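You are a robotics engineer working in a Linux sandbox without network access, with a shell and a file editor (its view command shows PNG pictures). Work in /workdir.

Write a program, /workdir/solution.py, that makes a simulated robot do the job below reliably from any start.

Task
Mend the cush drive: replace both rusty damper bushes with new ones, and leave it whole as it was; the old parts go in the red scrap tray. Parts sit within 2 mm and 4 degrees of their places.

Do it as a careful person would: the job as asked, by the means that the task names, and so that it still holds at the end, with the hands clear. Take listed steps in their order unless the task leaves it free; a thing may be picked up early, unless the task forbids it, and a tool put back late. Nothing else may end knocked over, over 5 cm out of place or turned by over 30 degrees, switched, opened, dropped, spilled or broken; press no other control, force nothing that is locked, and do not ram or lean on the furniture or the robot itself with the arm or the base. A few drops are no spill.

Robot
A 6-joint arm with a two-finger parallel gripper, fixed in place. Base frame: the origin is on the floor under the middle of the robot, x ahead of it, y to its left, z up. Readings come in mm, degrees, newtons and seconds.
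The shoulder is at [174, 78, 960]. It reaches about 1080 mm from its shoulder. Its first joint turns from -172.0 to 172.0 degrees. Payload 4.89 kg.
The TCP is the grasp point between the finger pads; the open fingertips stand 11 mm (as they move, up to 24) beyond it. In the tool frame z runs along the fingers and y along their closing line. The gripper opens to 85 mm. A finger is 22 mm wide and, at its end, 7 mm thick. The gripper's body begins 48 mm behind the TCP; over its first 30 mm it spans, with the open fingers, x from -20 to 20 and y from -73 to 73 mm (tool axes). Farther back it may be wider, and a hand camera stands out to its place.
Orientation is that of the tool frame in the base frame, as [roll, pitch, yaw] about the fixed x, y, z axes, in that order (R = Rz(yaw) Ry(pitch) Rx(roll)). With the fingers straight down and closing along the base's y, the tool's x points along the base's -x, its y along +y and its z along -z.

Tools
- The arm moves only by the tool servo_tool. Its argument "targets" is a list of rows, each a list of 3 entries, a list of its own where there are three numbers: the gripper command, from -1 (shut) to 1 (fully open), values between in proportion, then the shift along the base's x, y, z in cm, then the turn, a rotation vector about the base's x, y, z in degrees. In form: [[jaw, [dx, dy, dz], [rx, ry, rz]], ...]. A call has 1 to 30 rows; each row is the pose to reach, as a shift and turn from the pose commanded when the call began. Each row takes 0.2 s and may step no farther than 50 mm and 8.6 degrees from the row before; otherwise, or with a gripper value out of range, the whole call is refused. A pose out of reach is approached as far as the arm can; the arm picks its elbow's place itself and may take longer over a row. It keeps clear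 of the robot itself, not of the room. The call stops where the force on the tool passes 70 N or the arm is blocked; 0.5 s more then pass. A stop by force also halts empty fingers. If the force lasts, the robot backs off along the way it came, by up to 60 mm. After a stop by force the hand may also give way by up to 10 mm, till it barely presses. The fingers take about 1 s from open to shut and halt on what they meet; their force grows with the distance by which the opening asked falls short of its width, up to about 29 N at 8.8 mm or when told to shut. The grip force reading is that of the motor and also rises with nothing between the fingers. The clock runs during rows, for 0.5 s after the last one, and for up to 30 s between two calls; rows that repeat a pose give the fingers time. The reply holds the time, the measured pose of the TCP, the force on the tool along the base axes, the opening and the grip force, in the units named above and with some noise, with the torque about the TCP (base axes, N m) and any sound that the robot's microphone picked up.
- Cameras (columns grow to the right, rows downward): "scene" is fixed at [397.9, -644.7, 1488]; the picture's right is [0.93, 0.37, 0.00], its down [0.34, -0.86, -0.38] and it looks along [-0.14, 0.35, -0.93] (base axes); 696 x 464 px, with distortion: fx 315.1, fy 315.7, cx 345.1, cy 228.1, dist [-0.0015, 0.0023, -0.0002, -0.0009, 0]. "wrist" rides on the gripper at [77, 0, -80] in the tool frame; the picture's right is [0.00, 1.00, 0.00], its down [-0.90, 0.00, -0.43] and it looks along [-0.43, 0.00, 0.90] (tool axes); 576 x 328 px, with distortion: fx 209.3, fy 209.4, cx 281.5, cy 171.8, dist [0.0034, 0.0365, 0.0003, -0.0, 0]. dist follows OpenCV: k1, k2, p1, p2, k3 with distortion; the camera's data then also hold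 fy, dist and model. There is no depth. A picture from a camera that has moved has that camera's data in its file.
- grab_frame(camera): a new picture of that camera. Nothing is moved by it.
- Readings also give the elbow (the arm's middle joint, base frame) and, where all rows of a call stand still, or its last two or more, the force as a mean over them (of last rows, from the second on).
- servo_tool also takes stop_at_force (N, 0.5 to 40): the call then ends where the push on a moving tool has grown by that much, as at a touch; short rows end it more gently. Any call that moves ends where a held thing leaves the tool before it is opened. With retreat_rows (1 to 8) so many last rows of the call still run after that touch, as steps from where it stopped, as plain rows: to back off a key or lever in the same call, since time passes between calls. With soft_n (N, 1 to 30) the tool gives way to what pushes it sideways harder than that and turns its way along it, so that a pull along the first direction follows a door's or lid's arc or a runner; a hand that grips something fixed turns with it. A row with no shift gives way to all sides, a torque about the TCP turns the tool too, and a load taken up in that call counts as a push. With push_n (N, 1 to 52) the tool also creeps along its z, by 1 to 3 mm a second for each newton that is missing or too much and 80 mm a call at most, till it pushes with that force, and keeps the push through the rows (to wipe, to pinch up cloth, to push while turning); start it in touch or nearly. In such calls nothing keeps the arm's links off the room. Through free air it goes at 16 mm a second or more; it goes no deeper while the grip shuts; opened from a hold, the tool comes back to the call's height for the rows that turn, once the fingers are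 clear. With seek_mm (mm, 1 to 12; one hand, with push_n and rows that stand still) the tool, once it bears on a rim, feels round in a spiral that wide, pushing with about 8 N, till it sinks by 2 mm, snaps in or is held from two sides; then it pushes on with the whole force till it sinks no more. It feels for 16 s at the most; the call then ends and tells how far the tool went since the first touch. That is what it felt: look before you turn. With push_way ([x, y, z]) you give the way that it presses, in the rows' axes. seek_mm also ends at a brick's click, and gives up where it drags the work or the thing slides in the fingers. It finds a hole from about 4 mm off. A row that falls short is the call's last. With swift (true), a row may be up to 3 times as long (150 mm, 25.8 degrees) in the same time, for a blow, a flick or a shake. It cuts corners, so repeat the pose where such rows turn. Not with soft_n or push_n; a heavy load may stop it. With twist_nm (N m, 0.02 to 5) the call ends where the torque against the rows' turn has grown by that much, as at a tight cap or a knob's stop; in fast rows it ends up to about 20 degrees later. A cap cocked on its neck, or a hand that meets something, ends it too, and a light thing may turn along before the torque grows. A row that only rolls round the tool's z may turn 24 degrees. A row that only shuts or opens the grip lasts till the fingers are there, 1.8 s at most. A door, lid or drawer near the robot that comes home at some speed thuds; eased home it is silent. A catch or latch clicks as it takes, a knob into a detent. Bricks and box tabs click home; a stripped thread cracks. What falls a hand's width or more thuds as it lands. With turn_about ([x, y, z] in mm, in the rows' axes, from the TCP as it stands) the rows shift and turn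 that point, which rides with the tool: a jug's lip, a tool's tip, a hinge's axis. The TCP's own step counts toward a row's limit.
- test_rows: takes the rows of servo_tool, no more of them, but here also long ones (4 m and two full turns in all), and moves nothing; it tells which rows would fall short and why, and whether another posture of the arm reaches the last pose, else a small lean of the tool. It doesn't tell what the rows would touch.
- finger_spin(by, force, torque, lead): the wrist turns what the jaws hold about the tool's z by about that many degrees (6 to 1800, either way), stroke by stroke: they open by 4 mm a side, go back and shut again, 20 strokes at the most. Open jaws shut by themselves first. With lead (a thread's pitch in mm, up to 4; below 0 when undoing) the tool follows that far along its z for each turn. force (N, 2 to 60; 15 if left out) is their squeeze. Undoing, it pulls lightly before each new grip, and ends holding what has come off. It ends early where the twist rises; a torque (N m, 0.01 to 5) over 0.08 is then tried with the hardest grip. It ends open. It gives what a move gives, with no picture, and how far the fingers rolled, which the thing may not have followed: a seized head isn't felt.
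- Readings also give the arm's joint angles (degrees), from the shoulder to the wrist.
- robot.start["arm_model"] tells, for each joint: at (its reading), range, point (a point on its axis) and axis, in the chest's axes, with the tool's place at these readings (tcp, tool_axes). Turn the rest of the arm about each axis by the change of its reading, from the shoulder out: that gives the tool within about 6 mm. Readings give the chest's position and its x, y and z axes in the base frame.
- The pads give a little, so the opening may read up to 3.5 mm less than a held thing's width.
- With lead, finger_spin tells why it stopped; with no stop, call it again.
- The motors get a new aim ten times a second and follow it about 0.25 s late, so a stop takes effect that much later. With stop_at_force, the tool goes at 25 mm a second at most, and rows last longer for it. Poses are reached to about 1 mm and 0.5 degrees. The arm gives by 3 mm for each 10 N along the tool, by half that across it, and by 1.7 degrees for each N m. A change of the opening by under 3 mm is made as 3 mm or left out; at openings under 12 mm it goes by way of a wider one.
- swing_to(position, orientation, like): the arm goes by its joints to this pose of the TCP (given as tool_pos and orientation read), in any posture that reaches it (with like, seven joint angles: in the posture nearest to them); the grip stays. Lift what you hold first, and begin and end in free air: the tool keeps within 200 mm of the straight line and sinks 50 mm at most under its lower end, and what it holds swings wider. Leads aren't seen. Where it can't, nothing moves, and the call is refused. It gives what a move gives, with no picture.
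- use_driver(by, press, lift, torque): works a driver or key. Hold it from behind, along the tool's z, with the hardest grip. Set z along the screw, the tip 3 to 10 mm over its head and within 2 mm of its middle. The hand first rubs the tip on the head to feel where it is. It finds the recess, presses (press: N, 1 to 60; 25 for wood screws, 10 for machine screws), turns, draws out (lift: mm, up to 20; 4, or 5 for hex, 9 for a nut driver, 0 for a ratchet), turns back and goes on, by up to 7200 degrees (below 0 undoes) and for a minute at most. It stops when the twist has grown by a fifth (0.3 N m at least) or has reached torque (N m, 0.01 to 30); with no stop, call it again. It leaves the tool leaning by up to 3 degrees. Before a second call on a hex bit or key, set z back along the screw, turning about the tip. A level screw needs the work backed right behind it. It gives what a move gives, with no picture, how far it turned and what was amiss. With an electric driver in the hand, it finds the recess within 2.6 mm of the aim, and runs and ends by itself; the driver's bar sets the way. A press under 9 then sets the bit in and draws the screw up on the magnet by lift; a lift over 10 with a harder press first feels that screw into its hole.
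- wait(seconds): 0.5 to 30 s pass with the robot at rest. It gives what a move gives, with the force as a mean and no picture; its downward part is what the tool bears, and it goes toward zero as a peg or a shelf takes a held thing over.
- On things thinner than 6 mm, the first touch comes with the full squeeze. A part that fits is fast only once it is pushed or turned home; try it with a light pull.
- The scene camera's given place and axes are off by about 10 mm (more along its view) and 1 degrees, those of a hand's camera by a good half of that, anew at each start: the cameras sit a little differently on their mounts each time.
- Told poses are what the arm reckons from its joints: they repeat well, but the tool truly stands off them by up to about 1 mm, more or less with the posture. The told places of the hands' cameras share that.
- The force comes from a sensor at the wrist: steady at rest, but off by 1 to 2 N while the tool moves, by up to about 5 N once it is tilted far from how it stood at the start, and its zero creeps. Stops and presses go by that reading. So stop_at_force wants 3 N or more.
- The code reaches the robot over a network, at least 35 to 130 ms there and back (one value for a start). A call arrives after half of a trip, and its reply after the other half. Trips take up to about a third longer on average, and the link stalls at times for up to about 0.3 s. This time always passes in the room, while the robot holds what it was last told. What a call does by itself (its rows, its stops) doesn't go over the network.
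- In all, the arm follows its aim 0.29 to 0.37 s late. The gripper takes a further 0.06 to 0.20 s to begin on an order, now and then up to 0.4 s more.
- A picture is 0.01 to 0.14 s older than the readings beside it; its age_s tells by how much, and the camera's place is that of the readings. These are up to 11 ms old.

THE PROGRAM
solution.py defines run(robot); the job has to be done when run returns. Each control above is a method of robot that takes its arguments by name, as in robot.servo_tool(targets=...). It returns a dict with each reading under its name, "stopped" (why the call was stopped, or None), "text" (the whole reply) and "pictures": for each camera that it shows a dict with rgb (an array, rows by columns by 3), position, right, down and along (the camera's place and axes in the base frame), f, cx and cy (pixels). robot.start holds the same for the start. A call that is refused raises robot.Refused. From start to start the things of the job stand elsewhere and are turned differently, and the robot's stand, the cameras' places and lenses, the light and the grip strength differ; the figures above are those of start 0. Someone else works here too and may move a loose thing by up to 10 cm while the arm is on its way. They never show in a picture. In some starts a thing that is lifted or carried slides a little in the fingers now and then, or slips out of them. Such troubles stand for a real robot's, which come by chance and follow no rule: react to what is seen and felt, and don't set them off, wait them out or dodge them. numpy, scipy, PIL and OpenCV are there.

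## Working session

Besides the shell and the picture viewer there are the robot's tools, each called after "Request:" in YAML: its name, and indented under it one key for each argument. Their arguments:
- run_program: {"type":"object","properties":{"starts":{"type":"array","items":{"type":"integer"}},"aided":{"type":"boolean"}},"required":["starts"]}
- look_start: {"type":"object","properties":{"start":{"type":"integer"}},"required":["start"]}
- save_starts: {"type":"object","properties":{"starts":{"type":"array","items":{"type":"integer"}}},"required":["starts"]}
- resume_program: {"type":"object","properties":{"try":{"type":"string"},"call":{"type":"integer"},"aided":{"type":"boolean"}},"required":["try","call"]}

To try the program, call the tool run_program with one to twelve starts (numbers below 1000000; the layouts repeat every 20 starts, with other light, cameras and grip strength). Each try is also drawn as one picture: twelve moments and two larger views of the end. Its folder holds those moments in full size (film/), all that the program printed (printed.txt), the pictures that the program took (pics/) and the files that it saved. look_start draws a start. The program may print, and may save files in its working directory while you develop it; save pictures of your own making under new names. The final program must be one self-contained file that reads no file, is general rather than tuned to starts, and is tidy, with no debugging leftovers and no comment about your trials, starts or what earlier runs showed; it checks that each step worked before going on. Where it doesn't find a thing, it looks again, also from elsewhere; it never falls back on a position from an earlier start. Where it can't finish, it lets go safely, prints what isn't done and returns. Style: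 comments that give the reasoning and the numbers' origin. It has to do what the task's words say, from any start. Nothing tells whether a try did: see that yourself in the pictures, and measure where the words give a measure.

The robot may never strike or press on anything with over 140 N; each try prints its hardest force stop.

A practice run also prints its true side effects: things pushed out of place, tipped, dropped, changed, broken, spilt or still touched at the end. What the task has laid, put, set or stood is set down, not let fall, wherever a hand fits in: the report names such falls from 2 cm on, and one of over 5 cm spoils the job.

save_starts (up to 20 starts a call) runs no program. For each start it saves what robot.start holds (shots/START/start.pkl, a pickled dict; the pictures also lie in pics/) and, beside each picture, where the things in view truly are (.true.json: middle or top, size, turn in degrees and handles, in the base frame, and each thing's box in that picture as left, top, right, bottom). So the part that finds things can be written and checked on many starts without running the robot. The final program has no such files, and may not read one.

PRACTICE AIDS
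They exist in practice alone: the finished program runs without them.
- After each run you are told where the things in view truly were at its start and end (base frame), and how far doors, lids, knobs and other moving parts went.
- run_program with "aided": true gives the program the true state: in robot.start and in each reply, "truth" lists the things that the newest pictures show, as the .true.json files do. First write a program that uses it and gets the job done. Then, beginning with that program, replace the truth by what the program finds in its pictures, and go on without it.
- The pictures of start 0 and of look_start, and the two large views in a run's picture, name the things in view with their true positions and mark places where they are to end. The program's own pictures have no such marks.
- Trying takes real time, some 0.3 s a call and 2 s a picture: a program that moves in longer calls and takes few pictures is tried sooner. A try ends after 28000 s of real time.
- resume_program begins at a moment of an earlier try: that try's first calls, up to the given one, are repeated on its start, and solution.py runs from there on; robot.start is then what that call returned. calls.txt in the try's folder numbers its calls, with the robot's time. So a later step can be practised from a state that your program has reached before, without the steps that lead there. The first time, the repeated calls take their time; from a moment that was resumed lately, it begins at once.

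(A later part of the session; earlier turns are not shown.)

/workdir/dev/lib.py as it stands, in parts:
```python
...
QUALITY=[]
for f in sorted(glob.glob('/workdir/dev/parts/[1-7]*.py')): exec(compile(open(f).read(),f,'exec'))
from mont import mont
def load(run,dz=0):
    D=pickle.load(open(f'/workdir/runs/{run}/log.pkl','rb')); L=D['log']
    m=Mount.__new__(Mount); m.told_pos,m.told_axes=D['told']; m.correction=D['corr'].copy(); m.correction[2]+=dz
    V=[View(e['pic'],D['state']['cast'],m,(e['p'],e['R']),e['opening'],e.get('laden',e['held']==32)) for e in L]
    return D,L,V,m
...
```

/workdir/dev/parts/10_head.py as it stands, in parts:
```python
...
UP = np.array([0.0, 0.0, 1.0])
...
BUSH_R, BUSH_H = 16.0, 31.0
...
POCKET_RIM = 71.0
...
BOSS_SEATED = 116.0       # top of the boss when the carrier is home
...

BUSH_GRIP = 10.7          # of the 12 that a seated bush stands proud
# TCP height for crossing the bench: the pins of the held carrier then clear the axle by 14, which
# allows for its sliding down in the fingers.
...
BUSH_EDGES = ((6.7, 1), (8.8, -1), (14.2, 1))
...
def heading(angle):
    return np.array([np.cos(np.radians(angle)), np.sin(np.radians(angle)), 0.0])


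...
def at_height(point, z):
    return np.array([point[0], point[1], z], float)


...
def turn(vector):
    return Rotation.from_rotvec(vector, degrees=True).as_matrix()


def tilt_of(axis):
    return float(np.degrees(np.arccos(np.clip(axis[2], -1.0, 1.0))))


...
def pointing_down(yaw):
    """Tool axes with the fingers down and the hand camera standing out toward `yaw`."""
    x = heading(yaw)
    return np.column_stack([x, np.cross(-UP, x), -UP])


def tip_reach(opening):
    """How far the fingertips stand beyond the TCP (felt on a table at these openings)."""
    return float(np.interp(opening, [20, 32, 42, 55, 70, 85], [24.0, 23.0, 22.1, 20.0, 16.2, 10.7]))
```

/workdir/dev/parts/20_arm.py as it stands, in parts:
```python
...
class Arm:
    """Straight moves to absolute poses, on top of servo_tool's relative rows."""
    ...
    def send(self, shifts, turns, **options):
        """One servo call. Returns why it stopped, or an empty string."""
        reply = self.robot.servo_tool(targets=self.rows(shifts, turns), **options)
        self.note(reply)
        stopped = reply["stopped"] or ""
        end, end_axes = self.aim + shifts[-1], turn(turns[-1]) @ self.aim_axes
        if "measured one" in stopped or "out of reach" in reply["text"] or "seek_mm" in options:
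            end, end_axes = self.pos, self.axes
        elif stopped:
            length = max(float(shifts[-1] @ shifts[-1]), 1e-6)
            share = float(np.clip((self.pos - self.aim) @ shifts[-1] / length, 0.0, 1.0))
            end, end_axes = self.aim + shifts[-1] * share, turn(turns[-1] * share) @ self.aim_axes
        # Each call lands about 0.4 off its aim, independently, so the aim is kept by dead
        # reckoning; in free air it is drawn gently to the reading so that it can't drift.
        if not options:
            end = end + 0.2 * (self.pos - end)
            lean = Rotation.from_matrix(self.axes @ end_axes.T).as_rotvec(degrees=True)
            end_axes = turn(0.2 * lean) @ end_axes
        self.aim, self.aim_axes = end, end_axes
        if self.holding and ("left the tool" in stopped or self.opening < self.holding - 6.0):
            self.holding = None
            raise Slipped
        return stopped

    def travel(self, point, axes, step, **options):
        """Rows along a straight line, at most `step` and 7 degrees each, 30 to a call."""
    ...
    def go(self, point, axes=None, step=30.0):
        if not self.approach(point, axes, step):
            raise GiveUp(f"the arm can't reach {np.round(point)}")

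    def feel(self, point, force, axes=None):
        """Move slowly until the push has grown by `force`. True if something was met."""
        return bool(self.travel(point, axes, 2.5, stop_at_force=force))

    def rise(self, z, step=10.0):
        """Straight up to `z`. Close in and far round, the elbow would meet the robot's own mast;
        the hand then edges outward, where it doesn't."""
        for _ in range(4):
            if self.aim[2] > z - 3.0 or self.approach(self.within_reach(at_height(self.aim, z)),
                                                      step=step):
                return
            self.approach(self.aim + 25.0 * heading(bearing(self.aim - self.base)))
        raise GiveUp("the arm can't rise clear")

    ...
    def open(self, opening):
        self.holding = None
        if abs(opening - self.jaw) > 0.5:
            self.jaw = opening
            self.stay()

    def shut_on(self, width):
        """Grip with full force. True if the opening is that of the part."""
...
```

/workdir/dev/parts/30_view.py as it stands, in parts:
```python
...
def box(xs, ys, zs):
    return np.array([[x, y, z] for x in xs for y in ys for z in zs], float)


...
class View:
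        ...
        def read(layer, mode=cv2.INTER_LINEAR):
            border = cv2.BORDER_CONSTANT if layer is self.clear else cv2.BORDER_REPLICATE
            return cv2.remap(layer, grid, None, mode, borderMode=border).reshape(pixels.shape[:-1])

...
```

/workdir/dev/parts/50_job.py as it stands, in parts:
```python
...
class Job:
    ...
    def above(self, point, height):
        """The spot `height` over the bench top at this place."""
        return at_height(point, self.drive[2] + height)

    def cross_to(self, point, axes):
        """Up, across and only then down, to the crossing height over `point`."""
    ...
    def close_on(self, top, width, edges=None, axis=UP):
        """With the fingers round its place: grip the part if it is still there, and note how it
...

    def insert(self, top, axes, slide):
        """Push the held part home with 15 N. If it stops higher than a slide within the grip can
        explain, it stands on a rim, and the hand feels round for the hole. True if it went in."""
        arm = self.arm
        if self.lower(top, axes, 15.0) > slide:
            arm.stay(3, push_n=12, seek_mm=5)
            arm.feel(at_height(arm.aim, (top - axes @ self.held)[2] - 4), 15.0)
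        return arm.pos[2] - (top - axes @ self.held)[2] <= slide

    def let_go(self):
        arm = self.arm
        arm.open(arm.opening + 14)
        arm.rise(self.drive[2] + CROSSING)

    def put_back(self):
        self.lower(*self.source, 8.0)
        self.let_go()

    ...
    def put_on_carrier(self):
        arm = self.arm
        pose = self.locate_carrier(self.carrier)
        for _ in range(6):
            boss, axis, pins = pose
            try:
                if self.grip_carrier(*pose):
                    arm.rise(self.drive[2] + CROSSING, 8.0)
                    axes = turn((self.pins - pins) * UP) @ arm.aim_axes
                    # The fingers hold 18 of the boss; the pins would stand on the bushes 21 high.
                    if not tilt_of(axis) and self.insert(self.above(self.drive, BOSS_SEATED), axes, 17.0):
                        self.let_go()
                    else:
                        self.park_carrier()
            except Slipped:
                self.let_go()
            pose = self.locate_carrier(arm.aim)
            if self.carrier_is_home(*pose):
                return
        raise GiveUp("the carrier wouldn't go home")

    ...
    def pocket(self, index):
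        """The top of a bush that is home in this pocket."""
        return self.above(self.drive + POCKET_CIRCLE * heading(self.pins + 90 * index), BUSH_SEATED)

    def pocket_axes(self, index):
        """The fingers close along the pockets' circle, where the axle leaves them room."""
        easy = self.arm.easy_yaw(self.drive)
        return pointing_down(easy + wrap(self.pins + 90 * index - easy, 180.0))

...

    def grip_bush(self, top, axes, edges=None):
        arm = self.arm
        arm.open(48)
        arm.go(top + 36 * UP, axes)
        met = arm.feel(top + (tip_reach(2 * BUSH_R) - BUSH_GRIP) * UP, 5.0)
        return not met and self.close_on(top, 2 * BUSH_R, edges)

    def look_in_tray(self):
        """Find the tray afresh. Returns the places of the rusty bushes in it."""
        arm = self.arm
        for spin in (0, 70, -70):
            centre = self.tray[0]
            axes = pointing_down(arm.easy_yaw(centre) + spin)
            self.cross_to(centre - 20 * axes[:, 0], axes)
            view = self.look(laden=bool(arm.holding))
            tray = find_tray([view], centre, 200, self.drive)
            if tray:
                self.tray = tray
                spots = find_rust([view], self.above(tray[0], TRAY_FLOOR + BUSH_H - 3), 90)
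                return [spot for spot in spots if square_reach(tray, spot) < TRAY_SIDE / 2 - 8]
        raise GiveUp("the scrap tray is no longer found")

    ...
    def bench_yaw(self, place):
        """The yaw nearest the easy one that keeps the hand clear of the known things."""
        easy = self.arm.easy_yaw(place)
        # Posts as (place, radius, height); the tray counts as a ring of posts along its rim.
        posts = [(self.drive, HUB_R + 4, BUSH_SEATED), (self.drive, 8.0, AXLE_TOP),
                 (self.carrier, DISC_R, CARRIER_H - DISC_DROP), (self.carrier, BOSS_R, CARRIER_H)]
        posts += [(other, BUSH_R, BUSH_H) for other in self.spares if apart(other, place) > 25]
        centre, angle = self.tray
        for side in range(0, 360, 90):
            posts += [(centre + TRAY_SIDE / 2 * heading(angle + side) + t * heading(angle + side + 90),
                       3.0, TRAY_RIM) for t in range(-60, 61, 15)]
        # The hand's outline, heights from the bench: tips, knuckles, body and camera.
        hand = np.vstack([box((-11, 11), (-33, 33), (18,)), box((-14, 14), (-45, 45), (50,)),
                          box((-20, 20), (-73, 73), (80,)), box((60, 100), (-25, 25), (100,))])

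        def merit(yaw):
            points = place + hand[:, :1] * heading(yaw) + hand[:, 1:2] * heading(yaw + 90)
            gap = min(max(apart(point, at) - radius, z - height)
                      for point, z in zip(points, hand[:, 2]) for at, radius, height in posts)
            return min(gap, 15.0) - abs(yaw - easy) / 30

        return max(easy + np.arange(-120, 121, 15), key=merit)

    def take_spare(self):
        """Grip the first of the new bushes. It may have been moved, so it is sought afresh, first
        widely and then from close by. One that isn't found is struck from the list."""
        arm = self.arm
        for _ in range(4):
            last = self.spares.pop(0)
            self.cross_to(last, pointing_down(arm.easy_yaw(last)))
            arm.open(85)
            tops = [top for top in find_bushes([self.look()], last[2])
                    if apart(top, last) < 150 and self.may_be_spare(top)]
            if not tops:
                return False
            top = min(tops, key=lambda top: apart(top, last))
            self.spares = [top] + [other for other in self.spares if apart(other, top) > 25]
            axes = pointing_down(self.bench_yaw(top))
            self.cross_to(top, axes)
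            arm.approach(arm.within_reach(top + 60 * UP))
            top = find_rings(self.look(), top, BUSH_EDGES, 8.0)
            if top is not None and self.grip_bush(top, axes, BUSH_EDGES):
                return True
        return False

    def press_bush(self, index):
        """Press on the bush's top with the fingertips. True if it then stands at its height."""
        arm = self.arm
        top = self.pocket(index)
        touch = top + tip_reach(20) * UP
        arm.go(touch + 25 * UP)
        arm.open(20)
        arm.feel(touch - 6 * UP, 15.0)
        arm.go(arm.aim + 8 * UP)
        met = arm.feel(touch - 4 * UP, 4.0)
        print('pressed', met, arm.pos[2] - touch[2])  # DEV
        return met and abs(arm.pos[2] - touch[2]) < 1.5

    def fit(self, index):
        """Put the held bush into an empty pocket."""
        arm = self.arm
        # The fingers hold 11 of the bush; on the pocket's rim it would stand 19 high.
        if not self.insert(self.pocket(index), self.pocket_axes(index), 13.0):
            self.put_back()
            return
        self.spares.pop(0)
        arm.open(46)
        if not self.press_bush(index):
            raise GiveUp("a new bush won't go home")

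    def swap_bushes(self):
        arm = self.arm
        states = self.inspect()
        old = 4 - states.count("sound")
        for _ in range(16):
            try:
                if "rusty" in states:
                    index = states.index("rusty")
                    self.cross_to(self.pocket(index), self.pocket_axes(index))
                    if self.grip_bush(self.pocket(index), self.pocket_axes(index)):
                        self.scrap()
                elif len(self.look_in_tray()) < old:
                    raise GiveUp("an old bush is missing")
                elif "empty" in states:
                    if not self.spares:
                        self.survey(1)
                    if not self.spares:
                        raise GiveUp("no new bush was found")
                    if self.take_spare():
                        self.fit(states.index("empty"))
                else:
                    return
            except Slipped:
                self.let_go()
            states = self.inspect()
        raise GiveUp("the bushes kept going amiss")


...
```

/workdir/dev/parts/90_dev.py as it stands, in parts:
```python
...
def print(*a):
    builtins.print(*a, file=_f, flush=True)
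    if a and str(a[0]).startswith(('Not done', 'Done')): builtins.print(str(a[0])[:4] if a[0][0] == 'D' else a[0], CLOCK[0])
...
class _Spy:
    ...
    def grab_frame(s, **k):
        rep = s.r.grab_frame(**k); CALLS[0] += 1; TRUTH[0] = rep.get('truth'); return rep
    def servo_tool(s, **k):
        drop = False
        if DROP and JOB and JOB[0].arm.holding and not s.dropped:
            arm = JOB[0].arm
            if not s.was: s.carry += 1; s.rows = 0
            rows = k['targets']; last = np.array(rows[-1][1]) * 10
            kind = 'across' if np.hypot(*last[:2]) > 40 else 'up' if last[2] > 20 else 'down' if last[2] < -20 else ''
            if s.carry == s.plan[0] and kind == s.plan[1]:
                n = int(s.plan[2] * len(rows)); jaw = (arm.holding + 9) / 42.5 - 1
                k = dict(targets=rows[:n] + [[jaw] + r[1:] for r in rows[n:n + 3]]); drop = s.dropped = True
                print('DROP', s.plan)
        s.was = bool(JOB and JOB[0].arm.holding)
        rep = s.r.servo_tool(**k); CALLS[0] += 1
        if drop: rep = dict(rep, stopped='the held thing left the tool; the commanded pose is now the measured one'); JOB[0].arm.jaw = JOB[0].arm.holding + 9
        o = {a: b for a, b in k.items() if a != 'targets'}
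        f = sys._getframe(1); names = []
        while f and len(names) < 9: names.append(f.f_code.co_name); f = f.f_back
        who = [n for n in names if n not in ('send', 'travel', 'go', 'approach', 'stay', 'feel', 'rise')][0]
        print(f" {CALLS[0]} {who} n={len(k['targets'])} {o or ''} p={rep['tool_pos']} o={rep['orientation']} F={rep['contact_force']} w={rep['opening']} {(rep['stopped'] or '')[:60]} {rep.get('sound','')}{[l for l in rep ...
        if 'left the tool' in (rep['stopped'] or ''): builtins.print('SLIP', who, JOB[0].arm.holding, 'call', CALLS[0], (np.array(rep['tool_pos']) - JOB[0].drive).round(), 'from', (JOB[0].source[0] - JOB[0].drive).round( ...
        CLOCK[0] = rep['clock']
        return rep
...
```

```bash
cd /workdir && grep -v '^   q' runs/015_start15/dev.txt | tail -32 | cut -c1-250; echo; grep -v '^   q' runs/015_start20/dev.txt | sed -n '/^ 56 /,/^ 92 /p' | cut -c1-200
```

```text
 98 open n=1  p=[472.1, -5.5, 787.1] o=[180.0, 0.0, -179.7] F=[-0.2, -0.3, 0.7] w=46.1  
 99 let_go n=15  p=[471.9, -5.4, 933.8] o=[180.0, 0.0, -179.7] F=[-0.7, -0.2, 0.2] w=46.1  
 100 cross_to n=9  p=[580.7, 230.9, 933.3] o=[180.0, -0.3, -156.4] F=[-0.2, -0.6, 0.8] w=46.1  
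 101 open n=1  p=[580.8, 230.8, 933.4] o=[-179.7, 0.2, -156.4] F=[-0.1, -0.4, 0.3] w=84.8  
[view 27 inspect call 102]
['empty', 'sound', 'empty', 'sound']
 103 cross_to n=9  p=[515.8, -5.6, 933.3] o=[-179.9, 0.3, 179.4] F=[-0.4, 0.2, 0.6] w=84.8  
[view 28 look_in_tray call 104]
 105 cross_to n=5  p=[639.6, -74.7, 933.5] o=[-179.8, 0.0, 172.6] F=[-0.4, 0.0, 0.7] w=84.8  
[view 29 take_spare call 106]
 107 cross_to n=1  p=[639.6, -75.8, 933.4] o=[-179.8, 0.2, 172.6] F=[-0.6, 0.1, 0.5] w=84.8  
 108 take_spare n=4  p=[639.0, -76.0, 831.3] o=[-179.8, 0.1, 172.6] F=[-0.2, -0.4, 1.0] w=84.8  
[view 30 take_spare call 109]
 110 open n=1  p=[638.9, -76.0, 831.1] o=[-179.8, 0.2, 172.6] F=[-0.1, -0.1, 1.4] w=48.0  
 111 grip_bush n=1  p=[638.5, -76.2, 807.5] o=[179.7, -0.3, 172.6] F=[0.1, -0.3, 0.8] w=48.0  
 112 grip_bush n=10 {'stop_at_force': 5.0} p=[639.1, -76.1, 783.2] o=[179.7, -0.3, 172.6] F=[0.0, -0.5, 0.9] w=48.0  
[view 31 sight call 113]
 114 shut_on n=1  p=[639.1, -76.2, 783.2] o=[179.8, -0.3, 172.6] F=[-0.4, -0.9, 1.1] w=32.0  
[view 32 sight call 115]
 116 cross_to n=16  p=[638.6, -76.3, 933.3] o=[179.7, -0.3, 172.6] F=[-0.1, -0.8, -1.0] w=32.0  
 117 cross_to n=14  p=[564.7, 180.2, 933.3] o=[179.9, 0.1, 135.2] F=[0.1, -0.5, -0.1] w=32.0  
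 118 lower n=3  p=[564.9, 180.3, 890.0] o=[179.9, 0.1, 135.2] F=[0.0, -0.5, -0.2] w=32.0  
 119 lower n=26 {'stop_at_force': 15.0} p=[565.6, 179.6, 834.4] o=[179.9, 0.1, 135.2] F=[-0.2, -0.3, 1.5] w=32.0 stopped in row 26: the force on the tool changed by as much  
lower [ 0.7 -0.9 -0.8]
 120 open n=1  p=[565.6, 179.6, 834.4] o=[179.9, 0.1, 135.2] F=[-0.3, 0.0, 0.9] w=46.4  
 121 press_bush n=2  p=[564.7, 180.8, 872.1] o=[179.8, 0.2, 135.2] F=[0.1, 0.2, 0.3] w=46.4  
 122 open n=1  p=[564.7, 180.8, 872.2] o=[179.9, 0.2, 135.2] F=[0.2, 0.2, 0.3] w=20.5  
 123 press_bush n=13 {'stop_at_force': 15.0} p=[564.8, 180.9, 862.6] o=[179.9, 0.2, 135.2] F=[-0.8, -0.4, 3.0] w=20.5 stopped in row 9: the force on the tool changed by as much a 
 124 press_bush n=1  p=[564.6, 180.9, 869.4] o=[179.9, 0.1, 135.2] F=[-0.3, -0.3, 0.2] w=20.5  
 125 press_bush n=11 {'stop_at_force': 4.0} p=[564.5, 180.9, 862.6] o=[179.9, 0.2, 135.2] F=[0.1, -0.5, 1.7] w=20.5 stopped in row 5: the force on the tool changed by as much a 
pressed True 15.595792996652108
Not done: changing the bushes, putting the carrier back on; a new bush won't go home.
```

```bash
cd /workdir && sed -n '112,122p' runs/015_start15/calls.txt | cut -c1-200; cat > solution.py <<'E'
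import numpy as np, pickle
def run(robot):
    pics=[]
    def look(tag):
        r=robot.grab_frame(camera='wrist'); pics.append(r['pictures']['wrist']['rgb'])
        return [(t['centre'],t['tilt'],t['yaw']) for t in r['truth'] if t['name']=='damper bush' and abs(t['centre'][1]-180)<10 and t['centre'][0]>540]
    print(robot.start['tool_pos'],look(0))
    for d in (28,4,2,2,2,2,2,4,4):
        r=robot.servo_tool(targets=[[-1,[0,0,-d/10*k/4],[0,0,0]] for k in (1,2,3,4,4,4)])
        print(r['tool_pos'],r['contact_force'],r['grip_force'],look(0))
    pickle.dump(pics,open('pics.pkl','wb'))
E
```

```text
112 191.3 s servo_tool
113 191.3 s grab_frame
114 192.7 s servo_tool
115 192.8 s grab_frame
116 196.8 s servo_tool
117 200.3 s servo_tool
118 201.7 s servo_tool
119 207.8 s servo_tool
120 209.2 s servo_tool
121 210.3 s servo_tool
122 211.9 s servo_tool
```

Request:
resume_program:
  try: "015_start15"
  call: 118
  aided: true

```text
start 15: the program ran to its end; ended at 220 s after 19 calls; force stops 0; side effects: cush bush is still touched; picture: runs/016_start15/film.png
truly, at the start (base frame, mm): damper bush middle [639.0, -77.0, 755.0], turned 114.0 degrees; damper bush middle [645.0, 47.0, 755.0], turned -138.0 degrees; damper bush middle [505.0, 180.0, 807.0], turned -90.0 degrees; sprocket carrier middle [535.0, 210.0, 829.0], turned -90.0 degrees; cush scrap top [498.0, -4.0, 744.0], turned 121.0 degrees; red scrap tray middle [498.0, -4.0, 753.0], turned 121.0 degrees; cush drive leaflet middle [878.0, 46.0, 873.0], turned -97.0 degrees
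truly, at the end (base frame, mm): damper bush middle [565.0, 180.0, 813.0], turned 76.0 degrees; damper bush middle [565.0, 240.0, 807.0], turned -90.0 degrees; damper bush middle [645.0, 47.0, 755.0], turned -138.0 degrees; damper bush middle [505.0, 180.0, 807.0], turned -90.0 degrees; sprocket carrier middle [712.0, 237.0, 767.0], turned -90.0 degrees; rusty damper bush middle [520.0, -6.0, 759.0], turned -46.0 degrees; rusty damper bush middle [472.0, -6.0, 759.0], turned -45.0 degrees; cush scrap top [498.0, -4.0, 744.0], turned 121.0 degrees; red scrap tray middle [498.0, -4.0, 753.0], turned 121.0 degrees; pressure plate middle [612.0, 418.0, 760.0], turned -80.0 degrees; steel plate middle [468.0, 418.0, 750.0], turned -69.0 degrees; plate rest middle [540.0, 488.0, 744.0], turned -90.0 degrees; cush drive leaflet middle [878.0, 46.0, 873.0], turned -97.0 degrees
[564.5, 180.2, 890.0] [([565.0, 180.0, 862.0], 0, 76.0)]
[565.3, 180.3, 862.2] [-0.6, -0.1, 0.1] 20.4 [([565.0, 180.0, 834.0], 0, 76.0)]
[565.2, 180.2, 857.9] [-0.4, -0.4, 0.7] 20.6 [([565.0, 180.0, 830.0], 0, 76.0)]
[565.0, 180.3, 856.4] [-0.3, -0.4, 0.4] 20.8 [([565.0, 180.0, 828.0], 0, 76.0)]
[565.2, 180.4, 853.8] [-0.4, -0.6, 0.5] 21.0 [([565.0, 180.0, 826.0], 0, 76.0)]
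[565.1, 180.5, 852.8] [-0.6, -0.1, 1.2] 21.1 [([565.0, 180.0, 825.0], 0, 76.0)]
[564.8, 180.6, 850.2] [-0.7, 0.3, -0.1] 21.2 [([565.0, 180.0, 822.0], 0, 76.0)]
[565.0, 180.7, 848.1] [-0.2, -0.2, 0.5] 20.5 [([565.0, 180.0, 820.0], 0, 76.0)]
[564.7, 180.7, 844.0] [0.1, -0.1, -0.1] 21.2 [([565.0, 180.0, 816.0], 0, 76.0)]
[565.0, 180.6, 840.6] [0.0, -0.1, 0.5] 20.8 [([565.0, 180.0, 813.0], 0, 76.0)]
```

```bash
cd /workdir && cat > solution.py <<'E'
import numpy as np, pickle
def run(robot):
    def look():
        r=robot.grab_frame(camera='wrist')
        return [(t['centre'],t['tilt']) for t in r['truth'] if t['name']=='damper bush' and abs(t['centre'][1]-180)<10 and t['centre'][0]>540][0]
    pos=[np.array(robot.start['tool_pos'])]
    def mv(p,n,**k):
        d=(np.array(p)-pos[0])/10
        r=robot.servo_tool(targets=[[-1,(d*i/n).tolist(),[0,0,0]] for i in range(1,n+1)],**k)
        pos[0]=np.array(p,float) if not r['stopped'] else np.array([p[0],p[1],r['tool_pos'][2]])
        return r
    for rad in (0.7,1.2,1.8,2.5):
        for a in (-45,135,45,225):
            c=np.array([565+rad*np.cos(np.radians(a)),180.3+rad*np.sin(np.radians(a))])
            mv([*c,865],3)
            r=mv([*c,838],11,stop_at_force=15)
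            t=look()
            print(rad,a,r['tool_pos'],r['contact_force'],bool(r['stopped']),t,'hang',round(r['tool_pos'][2]-t[0][2]))
            if abs(r['tool_pos'][2]-t[0][2]-28)>2: return
            mv([*c,865],5)
E
```

```text
(no output)
```

Request:
resume_program:
  try: "015_start15"
  call: 118
  aided: true

```text
start 15: the program ran to its end; ended at 206 s after 3 calls; force stops 0; side effects: cush bush is still touched; picture: runs/017_start15/film.png
truly, at the start (base frame, mm): damper bush middle [639.0, -77.0, 755.0], turned 114.0 degrees; damper bush middle [645.0, 47.0, 755.0], turned -138.0 degrees; damper bush middle [505.0, 180.0, 807.0], turned -90.0 degrees; sprocket carrier middle [535.0, 210.0, 829.0], turned -90.0 degrees; cush scrap top [498.0, -4.0, 744.0], turned 121.0 degrees; red scrap tray middle [498.0, -4.0, 753.0], turned 121.0 degrees; cush drive leaflet middle [878.0, 46.0, 873.0], turned -97.0 degrees
truly, at the end (base frame, mm): damper bush middle [562.0, 183.0, 822.0], turned 78.0 degrees; damper bush middle [565.0, 240.0, 807.0], turned -90.0 degrees; damper bush middle [645.0, 47.0, 755.0], turned -138.0 degrees; damper bush middle [505.0, 180.0, 807.0], turned -90.0 degrees; sprocket carrier middle [712.0, 237.0, 767.0], turned -90.0 degrees; rusty damper bush middle [520.0, -6.0, 759.0], turned -46.0 degrees; rusty damper bush middle [472.0, -6.0, 759.0], turned -45.0 degrees; cush scrap top [498.0, -4.0, 744.0], turned 121.0 degrees; red scrap tray middle [498.0, -4.0, 753.0], turned 121.0 degrees; pressure plate middle [612.0, 418.0, 760.0], turned -80.0 degrees; steel plate middle [468.0, 418.0, 750.0], turned -69.0 degrees; plate rest middle [540.0, 488.0, 744.0], turned -90.0 degrees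; cush drive leaflet middle [878.0, 46.0, 873.0], turned -97.0 degrees
0.7 -45 [565.0, 180.2, 840.8] [-6.6, 0.4, 8.7] False ([562.0, 183.0, 822.0], 19) hang 19
```

```bash
cd /workdir
python3 - <<'E'
import pickle
D=pickle.load(open('/workdir/runs/015_start15/log.pkl','rb')); print(D['state']['drive'],D['state']['pins'],D['state']['held'],D['state']['source'][0])
E
cat dev/parts/[12]0*.py > solution.py; cat >> solution.py <<'E'
def run(robot):
    arm=Arm(robot); D=20
    def look():
        r=robot.grab_frame(camera='wrist')
        return [(t['centre'],t['tilt']) for t in r['truth'] if t['name']=='damper bush' and abs(t['centre'][1]-180)<10 and t['centre'][0]>540][0]
    last={}
    st=robot.servo_tool
    class R:
        start=robot.start
        def servo_tool(s,**k): last['r']=st(**k); return last['r']
    arm.robot=R()
    top=np.array([639.0,-76.1,771.0]); arm.jaw=48
    arm.go(top+36*UP); arm.feel(top+(23-D)*UP,5); arm.shut_on(32); off=arm.pos-top
    arm.rise(933); c=np.array([564.8,180.3,811+31+23-D]); arm.go(at_height(c,933),pointing_down(-45+180+180+0) if False else turn((135.2-172.6)*UP)@arm.aim_axes)
    arm.go(c+3*UP); print(off.round(1),look(),last['r']['wrist_torque'])
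    for rad,a in [(0,0)]+[(r,a) for r in (0.6,1.2,1.8) for a in (-45,135,45,225)]+[(3,-45),(3,45)]:
        p=c+rad*heading(a)
        arm.go(p+2*UP); t0=np.array(last['r']['wrist_torque']); f0=arm.force
        s=arm.travel(p-4*UP,None,0.4,stop_at_force=3)
        d=arm.pos-c
        print(rad,a,'rad %.1f tan %.1f z %.1f'%(d@heading(-45),d@heading(45),d[2]),'STOP' if s else 'in',(arm.force-f0).round(1),(last['r']['wrist_torque']-t0).round(2),look()[1])
        arm.go(at_height(p,c[2]+2))
E
```

```text
[535.06620137 210.30312756 740.004207  ] -44.96299608991878 [ 0.12497626 -0.01685332 12.19663003] [638.91604995 -76.15017206 771.004207  ]
```

Request:
resume_program:
  try: "015_start15"
  call: 110
  aided: true

```text
start 15: the program ran to its end; ended at 282 s after 67 calls; force stops 0; side effects: cush bush is still touched; picture: runs/018_start15/film.png
truly, at the start (base frame, mm): damper bush middle [639.0, -77.0, 755.0], turned 114.0 degrees; damper bush middle [645.0, 47.0, 755.0], turned -138.0 degrees; damper bush middle [505.0, 180.0, 807.0], turned -90.0 degrees; sprocket carrier middle [535.0, 210.0, 829.0], turned -90.0 degrees; cush scrap top [498.0, -4.0, 744.0], turned 121.0 degrees; red scrap tray middle [498.0, -4.0, 753.0], turned 121.0 degrees; cush drive leaflet middle [878.0, 46.0, 873.0], turned -97.0 degrees
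truly, at the end (base frame, mm): damper bush middle [566.0, 182.0, 829.0], turned 77.0 degrees; damper bush middle [565.0, 240.0, 807.0], turned -90.0 degrees; damper bush middle [645.0, 47.0, 755.0], turned -138.0 degrees; damper bush middle [505.0, 180.0, 807.0], turned -90.0 degrees; sprocket carrier middle [712.0, 237.0, 767.0], turned -90.0 degrees; rusty damper bush middle [520.0, -6.0, 759.0], turned -46.0 degrees; rusty damper bush middle [472.0, -6.0, 759.0], turned -45.0 degrees; cush scrap top [498.0, -4.0, 744.0], turned 121.0 degrees; red scrap tray middle [498.0, -4.0, 753.0], turned 121.0 degrees; pressure plate middle [612.0, 418.0, 760.0], turned -80.0 degrees; steel plate middle [468.0, 418.0, 750.0], turned -69.0 degrees; plate rest middle [540.0, 488.0, 744.0], turned -90.0 degrees; cush drive leaflet middle [878.0, 46.0, 873.0], turned -97.0 degrees
[ 0.6 -0.2  2.6] ([565.0, 180.0, 830.0], 0) [0.05, -0.04, 0.01]
0 0 rad 0.4 tan 0.1 z -4.4 in [-0.1  0.3  0.1] [-0.04 -0.01  0.  ] 0
0.6 -45 rad 0.4 tan 0.0 z -4.6 in [ 0.1  0.3 -0.4] [-0.01  0.01  0.  ] 0
0.6 135 rad -0.3 tan 0.7 z -1.8 STOP [ 0.1 -1.5  1. ] [0.09 0.01 0.01] 0
0.6 45 rad 0.0 tan 0.3 z -2.6 STOP [-0.2 -0.4  0.1] [-0.03 -0.04  0.02] 0
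0.6 225 rad 0.2 tan -0.2 z -2.5 STOP [0.5 0.3 0.3] [0.01 0.04 0.  ] 0
1.2 -45 rad 0.7 tan 0.0 z -1.9 STOP [0.1 0.2 0.9] [0.   0.03 0.  ] 0
1.2 135 rad -1.1 tan -0.1 z -1.5 STOP [ 1.1 -0.6  0.8] [-0.04  0.02  0.  ] 0
1.2 45 rad -0.1 tan 0.8 z -1.7 STOP [-0.4 -0.4  1.1] [-0.01  0.04  0.01] 0
1.2 225 rad 0.1 tan -0.4 z -2.7 STOP [ 1.2  0.8 -0.3] [0.07 0.01 0.  ] 0
1.8 -45 rad 1.2 tan -0.1 z -1.4 STOP [-0.1  0.4  0.9] [0.02 0.   0.01] 0
1.8 135 rad -1.1 tan 0.0 z -1.1 STOP [ 0.8 -1.2  0.7] [ 0.01 -0.03 -0.01] 0
1.8 45 rad -0.3 tan 1.1 z -1.4 STOP [ 0.1 -0.6  1. ] [0.04 0.06 0.03] 0
1.8 225 rad -0.1 tan -1.3 z -1.1 STOP [0.7 0.2 1.3] [0.02 0.01 0.01] 0
3 -45 rad 3.2 tan 0.2 z -0.3 STOP [0.5 0.3 1.3] [-0.03  0.03  0.01] 0
3 45 rad -0.3 tan 3.0 z -0.3 STOP [-0.3 -0.4  1.2] [ 0.06 -0.07 -0.01] 0
```

```bash
cd /workdir && python3 - <<'E'
s=open('solution.py').read()
i=s.index("    for rad,a in [(0,0)]")
s=s[:i]+'''    ax=arm.aim_axes
    for mode in ({'soft_n':2,'stop_at_force':10},{'stop_at_force':15}):
      for rad,a in [(r,a) for r in (1.0,1.8) for a in (-45,135,45)]+[(2.4,-45)]:
        p=c+rad*heading(a)
        arm.go(p+3*UP,ax); t0=last['r']['clock']
        s=arm.travel(p-9*UP,None,1.0,**mode)
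        d=arm.pos-c; t=look()
        print(list(mode)[0][:4],rad,a,'rad %.1f tan %.1f z %.1f'%(d@heading(-45),d@heading(45),d[2]),s[-40:] if s else 'in',arm.force,t[1],round(arm.pos[2]-t[0][2]),'lean %.1f'%tilt_of(-arm.axes[:,2]))
        if 'soft_n' in mode: arm.aim,arm.aim_axes=arm.pos,arm.axes
        arm.go(at_height(arm.pos,c[2]+3))
'''
open('solution.py','w').write(s)
E
```

```text
(no output)
```

Request:
resume_program:
  try: "015_start15"
  call: 110
  aided: true

```text
start 15: the program ran to its end; ended at 276 s after 63 calls; force stops 0; side effects: cush bush is still touched; picture: runs/019_start15/film.png
truly, at the start (base frame, mm): damper bush middle [639.0, -77.0, 755.0], turned 114.0 degrees; damper bush middle [645.0, 47.0, 755.0], turned -138.0 degrees; damper bush middle [505.0, 180.0, 807.0], turned -90.0 degrees; sprocket carrier middle [535.0, 210.0, 829.0], turned -90.0 degrees; cush scrap top [498.0, -4.0, 744.0], turned 121.0 degrees; red scrap tray middle [498.0, -4.0, 753.0], turned 121.0 degrees; cush drive leaflet middle [878.0, 46.0, 873.0], turned -97.0 degrees
truly, at the end (base frame, mm): damper bush middle [564.0, 180.0, 833.0], turned 76.0 degrees; damper bush middle [565.0, 240.0, 807.0], turned -90.0 degrees; damper bush middle [645.0, 47.0, 755.0], turned -138.0 degrees; damper bush middle [505.0, 180.0, 807.0], turned -90.0 degrees; sprocket carrier middle [712.0, 237.0, 767.0], turned -90.0 degrees; rusty damper bush middle [520.0, -6.0, 759.0], turned -46.0 degrees; rusty damper bush middle [472.0, -6.0, 759.0], turned -45.0 degrees; cush scrap top [498.0, -4.0, 744.0], turned 121.0 degrees; red scrap tray middle [498.0, -4.0, 753.0], turned 121.0 degrees; pressure plate middle [612.0, 418.0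, 760.0], turned -80.0 degrees; steel plate middle [468.0, 418.0, 750.0], turned -69.0 degrees; plate rest middle [540.0, 488.0, 744.0], turned -90.0 degrees; cush drive leaflet middle [878.0, 46.0, 873.0], turned -97.0 degrees
[ 0.6 -0.2  3. ] ([565.0, 180.0, 830.0], 0) [0.0, 0.06, 0.01]
soft 1.0 -45 rad 0.4 tan -0.1 z -8.5 in [-0.4  0.4  0.1] 1 18 lean 0.2
soft 1.0 135 rad -0.2 tan 0.1 z -9.6 in [ 0.  -0.7 -0.2] 1 18 lean 0.4
soft 1.0 45 rad -0.1 tan 0.4 z -8.7 in [-0.2 -0.5  0.4] 1 18 lean 0.2
soft 1.8 -45 rad -0.1 tan 0.0 z -6.6 in [-1.5  3.1  5.7] 16 16 lean 0.4
soft 1.8 135 rad -0.8 tan 0.1 z -7.1 in [-2.1 -1.5  7.6] 17 16 lean 0.5
soft 1.8 45 rad -0.3 tan 0.6 z -5.3 row's line, as far along as the tool got [-1.1 -1.   0.2] 16 16 lean 0.5
soft 2.4 -45 rad 2.6 tan 0.4 z -5.1 row's line, as far along as the tool got [-0.9  0.1  1.7] 17 16 lean 0.3
stop 1.0 -45 rad 1.1 tan 0.2 z -6.0 in [-3.  -0.2  7.9] 17 16 lean 0.4
stop 1.0 135 rad -0.8 tan 0.1 z -7.4 in [-0.7 -0.4  3.1] 17 16 lean 0.3
stop 1.0 45 rad -0.6 tan 0.4 z -7.2 in [-4.8 -1.   5.5] 18 16 lean 0.2
stop 1.8 -45 rad 2.0 tan 0.1 z -5.5 in [-2.5  0.1  7.6] 18 16 lean 0.2
stop 1.8 135 rad -0.8 tan 0.3 z -7.4 in [ 1.9 -3.6  3. ] 18 16 lean 0.3
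stop 1.8 45 rad -0.1 tan 0.4 z -7.2 in [-4.7 -3.   5.5] 18 16 lean 0.4
stop 2.4 -45 rad 2.4 tan 0.3 z -5.9 in [-2.8 -0.1  7.3] 18 15 lean 0.1
```

```bash
cd /workdir && python3 - <<'E'
s=open('solution.py').read()
i=s.index("    ax=arm.aim_axes\n")
s=s[:i]+'''    ax=arm.aim_axes
    for mode in ({'soft_n':1,'stop_at_force':3},):
      for rad,a in [(r,a) for r in (0,1.0,1.6,2.2) for a in (-45,135,45)]:
        p=c+rad*heading(a); out=[]
        arm.go(p+2*UP,ax); t0=last['r']['clock']
        for k in range(6):
            s=arm.travel(at_height(arm.aim,c[2]-9),None,0.4,**mode)
            d=arm.pos-c; out.append('(%.1f %.1f %.1f)'%(d@heading(-45),d@heading(45),d[2]))
            arm.aim,arm.aim_axes=arm.pos,arm.axes
            if not s: break
            arm.go(arm.pos+1.5*UP,ax)
        t=look()
        print(rad,a,*out,'tilt',t[1],'lean %.1f'%tilt_of(-arm.axes[:,2]),'%.0fs'%(last['r']['clock']-t0))
        if t[1]>8: return
        arm.go(at_height(arm.pos,c[2]+3))
'''
open('solution.py','w').write(s)
E
```

```text
(no output)
```

Request:
resume_program:
  try: "015_start15"
  call: 110
  aided: true

```text
start 15: the program ran to its end; ended at 349 s after 89 calls; force stops 0; side effects: cush bush is still touched; picture: runs/020_start15/film.png
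truly, at the start (base frame, mm): damper bush middle [639.0, -77.0, 755.0], turned 114.0 degrees; damper bush middle [645.0, 47.0, 755.0], turned -138.0 degrees; damper bush middle [505.0, 180.0, 807.0], turned -90.0 degrees; sprocket carrier middle [535.0, 210.0, 829.0], turned -90.0 degrees; cush scrap top [498.0, -4.0, 744.0], turned 121.0 degrees; red scrap tray middle [498.0, -4.0, 753.0], turned 121.0 degrees; cush drive leaflet middle [878.0, 46.0, 873.0], turned -97.0 degrees
truly, at the end (base frame, mm): damper bush middle [566.0, 182.0, 830.0], turned 76.0 degrees; damper bush middle [565.0, 240.0, 807.0], turned -90.0 degrees; damper bush middle [645.0, 47.0, 755.0], turned -138.0 degrees; damper bush middle [505.0, 180.0, 807.0], turned -90.0 degrees; sprocket carrier middle [712.0, 237.0, 767.0], turned -90.0 degrees; rusty damper bush middle [520.0, -6.0, 759.0], turned -46.0 degrees; rusty damper bush middle [472.0, -6.0, 759.0], turned -45.0 degrees; cush scrap top [498.0, -4.0, 744.0], turned 121.0 degrees; red scrap tray middle [498.0, -4.0, 753.0], turned 121.0 degrees; pressure plate middle [612.0, 418.0, 760.0], turned -80.0 degrees; steel plate middle [468.0, 418.0, 750.0], turned -69.0 degrees; plate rest middle [540.0, 488.0, 744.0], turned -90.0 degrees; cush drive leaflet middle [878.0, 46.0, 873.0], turned -97.0 degrees
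[ 0.6 -0.2  3. ] ([565.0, 180.0, 830.0], 0) [0.0, 0.06, 0.01]
0 -45 (0.1 0.0 -9.5) tilt 0 lean 0.2 6s
0 135 (0.2 0.2 -8.0) tilt 0 lean 0.4 6s
0 45 (0.6 0.1 -9.3) tilt 1 lean 1.3 6s
1.0 -45 (0.6 -0.1 -1.5) (-0.1 -0.1 -6.0) tilt 1 lean 0.3 10s
1.0 135 (0.2 0.2 -6.2) tilt 0 lean 0.2 6s
1.0 45 (0.1 0.4 -6.7) tilt 0 lean 0.5 6s
1.6 -45 (0.1 0.4 -5.9) tilt 1 lean 0.5 6s
1.6 135 (-0.3 -0.1 -1.7) (0.0 0.3 -9.1) tilt 0 lean 0.4 10s
1.6 45 (0.2 0.8 -1.6) (0.0 0.6 -1.6) (-0.1 0.2 -8.7) tilt 0 lean 0.1 14s
2.2 -45 (2.2 -0.1 -0.1) (2.1 -0.1 -0.3) (2.1 0.1 -0.2) (2.2 0.2 -0.5) (2.1 0.1 -0.3) (1.8 0.1 -0.5) tilt 2 lean 0.1 20s
2.2 135 (-1.0 0.0 -0.9) (-0.6 0.2 -1.9) (-0.4 0.1 -7.5) tilt 2 lean 0.1 13s
2.2 45 (-0.3 2.5 -0.1) (-0.4 2.3 -0.2) (-0.2 2.2 -0.2) (-0.3 2.4 0.1) (-0.4 2.3 0.0) (-0.3 2.0 -0.4) tilt 2 lean 0.1 18s
```

```bash
cd /workdir
cat > dev/ed.py <<'E'
def sub(path, old, new):
    s=open(path).read(); assert s.count(old)==1,(path,old,s.count(old)); open(path,'w').write(s.replace(old,new))
def between(path,a,b,new):
    s=open(path).read(); assert s.count(a)==1,(a,s.count(a)); i=s.index(a); j=s.index(b,i) if b else len(s); open(path,'w').write(s[:i]+new+s[j:])
P='/workdir/dev/parts/'
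H,A,V,F,T,J,DEV=[P+n for n in ('10_head.py','20_arm.py','30_view.py','40_find.py','45_fit.py','50_job.py','90_dev.py')]
E
cd dev && python3 - <<'E'
from ed import *
sub(H,"BUSH_GRIP = 10.7          # of the 12 that a seated bush stands proud\n",
"""OLD_GRIP = 10.7           # how deep the fingers take a seated bush, of the 12 that it stands proud
NEW_GRIP = 20.0           # and a free one, which has to withstand the push into its pocket
""")
sub(A,'''or "seek_mm" in options:''','''or "soft_n" in options:''')
sub(A,'''    def rise(''','''    def creep(self, z):
        """Down toward `z`, 12 at most, at 2 mm a second and giving way sideways, so that a chamfer
        can lead the held part. A push of 5 N would tip it between the pads; this stops at 3."""
        point = at_height(self.aim, max(z, self.aim[2] - 11.9))
        return bool(self.travel(point, None, 0.4, stop_at_force=3.0, soft_n=1.0))

    def rise(''')
between(J,"    def insert(self","    def let_go(",'''    def ease_in(self, top, axes, entry, enough):
        """Ease the held part into its hole, toward where its top is at `top`. It meets the hole's
        mouth `entry` above that, and is in once it is no more than `enough` above."""
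        arm = self.arm
        goal = top - axes @ self.held
        self.cross_to(goal, axes)
        # It may have slid down in the fingers, by as much as they hold.
        arm.go(goal + (entry + 16.0) * UP, axes, 15.0)
        arm.travel(goal + (entry + 1.5) * UP, axes, 0.4, stop_at_force=3.0)
        lowest, stalls = arm.pos[2], 0
        while stalls < 16:
            stopped = arm.creep(goal[2])
            print('ease', (arm.pos - goal).round(1), stopped)  # DEV
            if arm.pos[2] < goal[2] + enough:
                return True
            stalls = 0 if arm.pos[2] < lowest - 1.0 else stalls + 1
            lowest = min(lowest, arm.pos[2])
            if stopped:
                # On the chamfer, 1.8 wide, each touch brings it nearer. If touches gain nothing it
                # stands on the flat rim, and places round the goal are tried.
                spot = arm.pos
                if stalls > 2 and stalls % 2:
                    spot = goal + (1.0 + 0.1 * stalls) * heading(69.0 * stalls)
                arm.travel(at_height(spot, arm.pos[2] + 1.5), axes, 2.5)
        return False

''')
sub(J,'''                    # The fingers hold 18 of the boss; the pins would stand on the bushes 21 high.
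                    if not tilt_of(axis) and self.insert(self.above(self.drive, BOSS_SEATED), axes, 17.0):
                        self.let_go()
''','''                    # The axle enters 39 over the seat, the pins enter the bushes 21 over it.
                    seat = self.above(self.drive, BOSS_SEATED)
                    if not tilt_of(axis) and self.ease_in(seat, axes, 39.0, 16.0):
                        arm.feel(arm.aim - 22 * UP, 10.0)
                        self.let_go()
''')
between(J,"    def grip_bush(","    def look_in_tray",'''    def grip_bush(self, top, axes, depth, edges=None):
        arm = self.arm
        arm.open(48)
        arm.go(top + 36 * UP, axes)
        met = arm.feel(top + (tip_reach(2 * BUSH_R) - depth) * UP, 5.0)
        return not met and self.close_on(top, 2 * BUSH_R, edges)

    def grip_in_pocket(self, index):
        top, axes = self.pocket(index), self.pocket_axes(index)
        self.cross_to(top, axes)
        return self.grip_bush(top, axes, OLD_GRIP)

''')
sub(J,"self.grip_bush(top, axes, BUSH_EDGES)","self.grip_bush(top, axes, NEW_GRIP, BUSH_EDGES)")
sub(J,'''        hand = np.vstack([box((-11, 11), (-33, 33), (18,)), box((-14, 14), (-45, 45), (50,)),
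                          box((-20, 20), (-73, 73), (80,)), box((60, 100), (-25, 25), (100,))])''',
'''        hand = np.vstack([box((-11, 11), (-33, 33), (9,)), box((-14, 14), (-45, 45), (42,)),
                          box((-20, 20), (-73, 73), (72,)), box((60, 100), (-25, 25), (92,))])''')
between(J,"    def press_bush(","    def swap_bushes(",'''    def press_bush(self, index):
        """Press on the bush in a pocket with the fingertips. Returns how much too high it then
        stands, or None if there is none."""
        arm = self.arm
        touch = self.pocket(index) + tip_reach(20) * UP
        arm.rise(touch[2] + 40)
        arm.open(20)
        arm.go(touch + 40 * UP, self.pocket_axes(index))
        if not arm.feel(touch - 4 * UP, 4.0):
            return None
        if arm.pos[2] > touch[2] + 1.0:
            arm.feel(touch - 6 * UP, 15.0)
            arm.go(arm.aim + 8 * UP)
            arm.feel(touch - 4 * UP, 4.0)
        print('pressed', arm.pos[2] - touch[2])  # DEV
        return arm.pos[2] - touch[2]

    def fit(self, index):
        """Put the held bush into an empty pocket. The fingers bring it in till their tips are
        just over the hub, and it slips the rest of the way, about 9, by its own weight."""
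        arm = self.arm
        source, entry = self.source, BUSH_H - NEW_GRIP - 1.0
        top = at_height(self.pocket(index), self.drive[2] + POCKET_RIM + BUSH_H - entry)
        if not self.ease_in(top, self.pocket_axes(index), entry, entry - 5.0):
            self.put_back()
            return
        arm.creep(top[2] + tip_reach(2 * BUSH_R) - NEW_GRIP)
        arm.open(46)
        proud = self.press_bush(index)
        if proud is not None and proud < 1.5:
            self.spares.pop(0)
        elif proud is not None and self.grip_in_pocket(index):
            # It has jammed askew. Set down on the bench, it rights itself.
            self.source = (source[0] - proud * UP, source[1])
            self.put_back()

''')
sub(J,'''                    index = states.index("rusty")
                    self.cross_to(self.pocket(index), self.pocket_axes(index))
                    if self.grip_bush(self.pocket(index), self.pocket_axes(index)):
''','''                    if self.grip_in_pocket(states.index("rusty")):
''')
sub(J,"self.source = (source[0] - proud * UP, source[1])","self.source = source")
sub(DEV,"w={rep['opening']}","w={rep['opening']} g={rep['grip_force']}")
sub(DEV,"'feel', 'rise')","'feel', 'rise', 'creep')")
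E
./build.sh
```

```text
1288 ../solution.py
```

Request:
run_program:
  starts: [15,35]
  aided: true

```text
start 15: the program ran to its end; ended at 397 s after 207 calls; force stops 0; side effects: none; picture: runs/021_start15/film.png
truly, at the start (base frame, mm): damper bush middle [639.0, -77.0, 755.0], turned 114.0 degrees; damper bush middle [645.0, 47.0, 755.0], turned -138.0 degrees; damper bush middle [505.0, 180.0, 807.0], turned -90.0 degrees; sprocket carrier middle [535.0, 210.0, 829.0], turned -90.0 degrees; cush scrap top [498.0, -4.0, 744.0], turned 121.0 degrees; red scrap tray middle [498.0, -4.0, 753.0], turned 121.0 degrees; cush drive leaflet middle [878.0, 46.0, 873.0], turned -97.0 degrees
truly, at the end (base frame, mm): sprocket carrier middle [535.0, 210.0, 829.0], turned -90.0 degrees; rusty damper bush middle [472.0, -6.0, 759.0], turned -45.0 degrees; rusty damper bush middle [521.0, -6.0, 759.0], turned -46.0 degrees; cush scrap top [498.0, -4.0, 744.0], turned 121.0 degrees; steel plate middle [468.0, 418.0, 750.0], turned -69.0 degrees; pressure plate middle [612.0, 418.0, 760.0], turned -80.0 degrees; red scrap tray middle [498.0, -4.0, 753.0], turned 121.0 degrees; plate rest middle [540.0, 488.0, 744.0], turned -90.0 degrees; cush drive leaflet middle [878.0, 46.0, 873.0], turned -97.0 degrees; steel plate middle [468.0, 558.0, 750.0], turned -83.0 degrees; steel plate middle [612.0, 558.0, 750.0], turned -55.0 degrees
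Done 396.8

start 35: the program ran to its end; ended at 390 s after 206 calls; force stops 0; side effects: none; picture: runs/021_start35/film.png
truly, at the start (base frame, mm): damper bush middle [639.0, -77.0, 755.0], turned 114.0 degrees; damper bush middle [645.0, 47.0, 755.0], turned -138.0 degrees; sprocket carrier middle [535.0, 210.0, 829.0], turned -90.0 degrees; cush scrap top [498.0, -4.0, 744.0], turned 121.0 degrees; red scrap tray middle [498.0, -4.0, 753.0], turned 121.0 degrees; cush drive leaflet middle [878.0, 46.0, 873.0], turned -97.0 degrees
truly, at the end (base frame, mm): sprocket carrier middle [535.0, 210.0, 829.0], turned -90.0 degrees; rusty damper bush middle [520.0, -6.0, 759.0], turned -46.0 degrees; rusty damper bush middle [472.0, -6.0, 759.0], turned -45.0 degrees; cush scrap top [498.0, -4.0, 744.0], turned 121.0 degrees; steel plate middle [468.0, 418.0, 750.0], turned -69.0 degrees; pressure plate middle [612.0, 418.0, 760.0], turned -80.0 degrees; red scrap tray middle [498.0, -4.0, 753.0], turned 121.0 degrees; plate rest middle [540.0, 488.0, 744.0], turned -90.0 degrees; cush drive leaflet middle [878.0, 46.0, 873.0], turned -97.0 degrees; steel plate middle [468.0, 558.0, 750.0], turned -83.0 degrees; steel plate middle [612.0, 558.0, 750.0], turned -55.0 degrees
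Done 389.8
```

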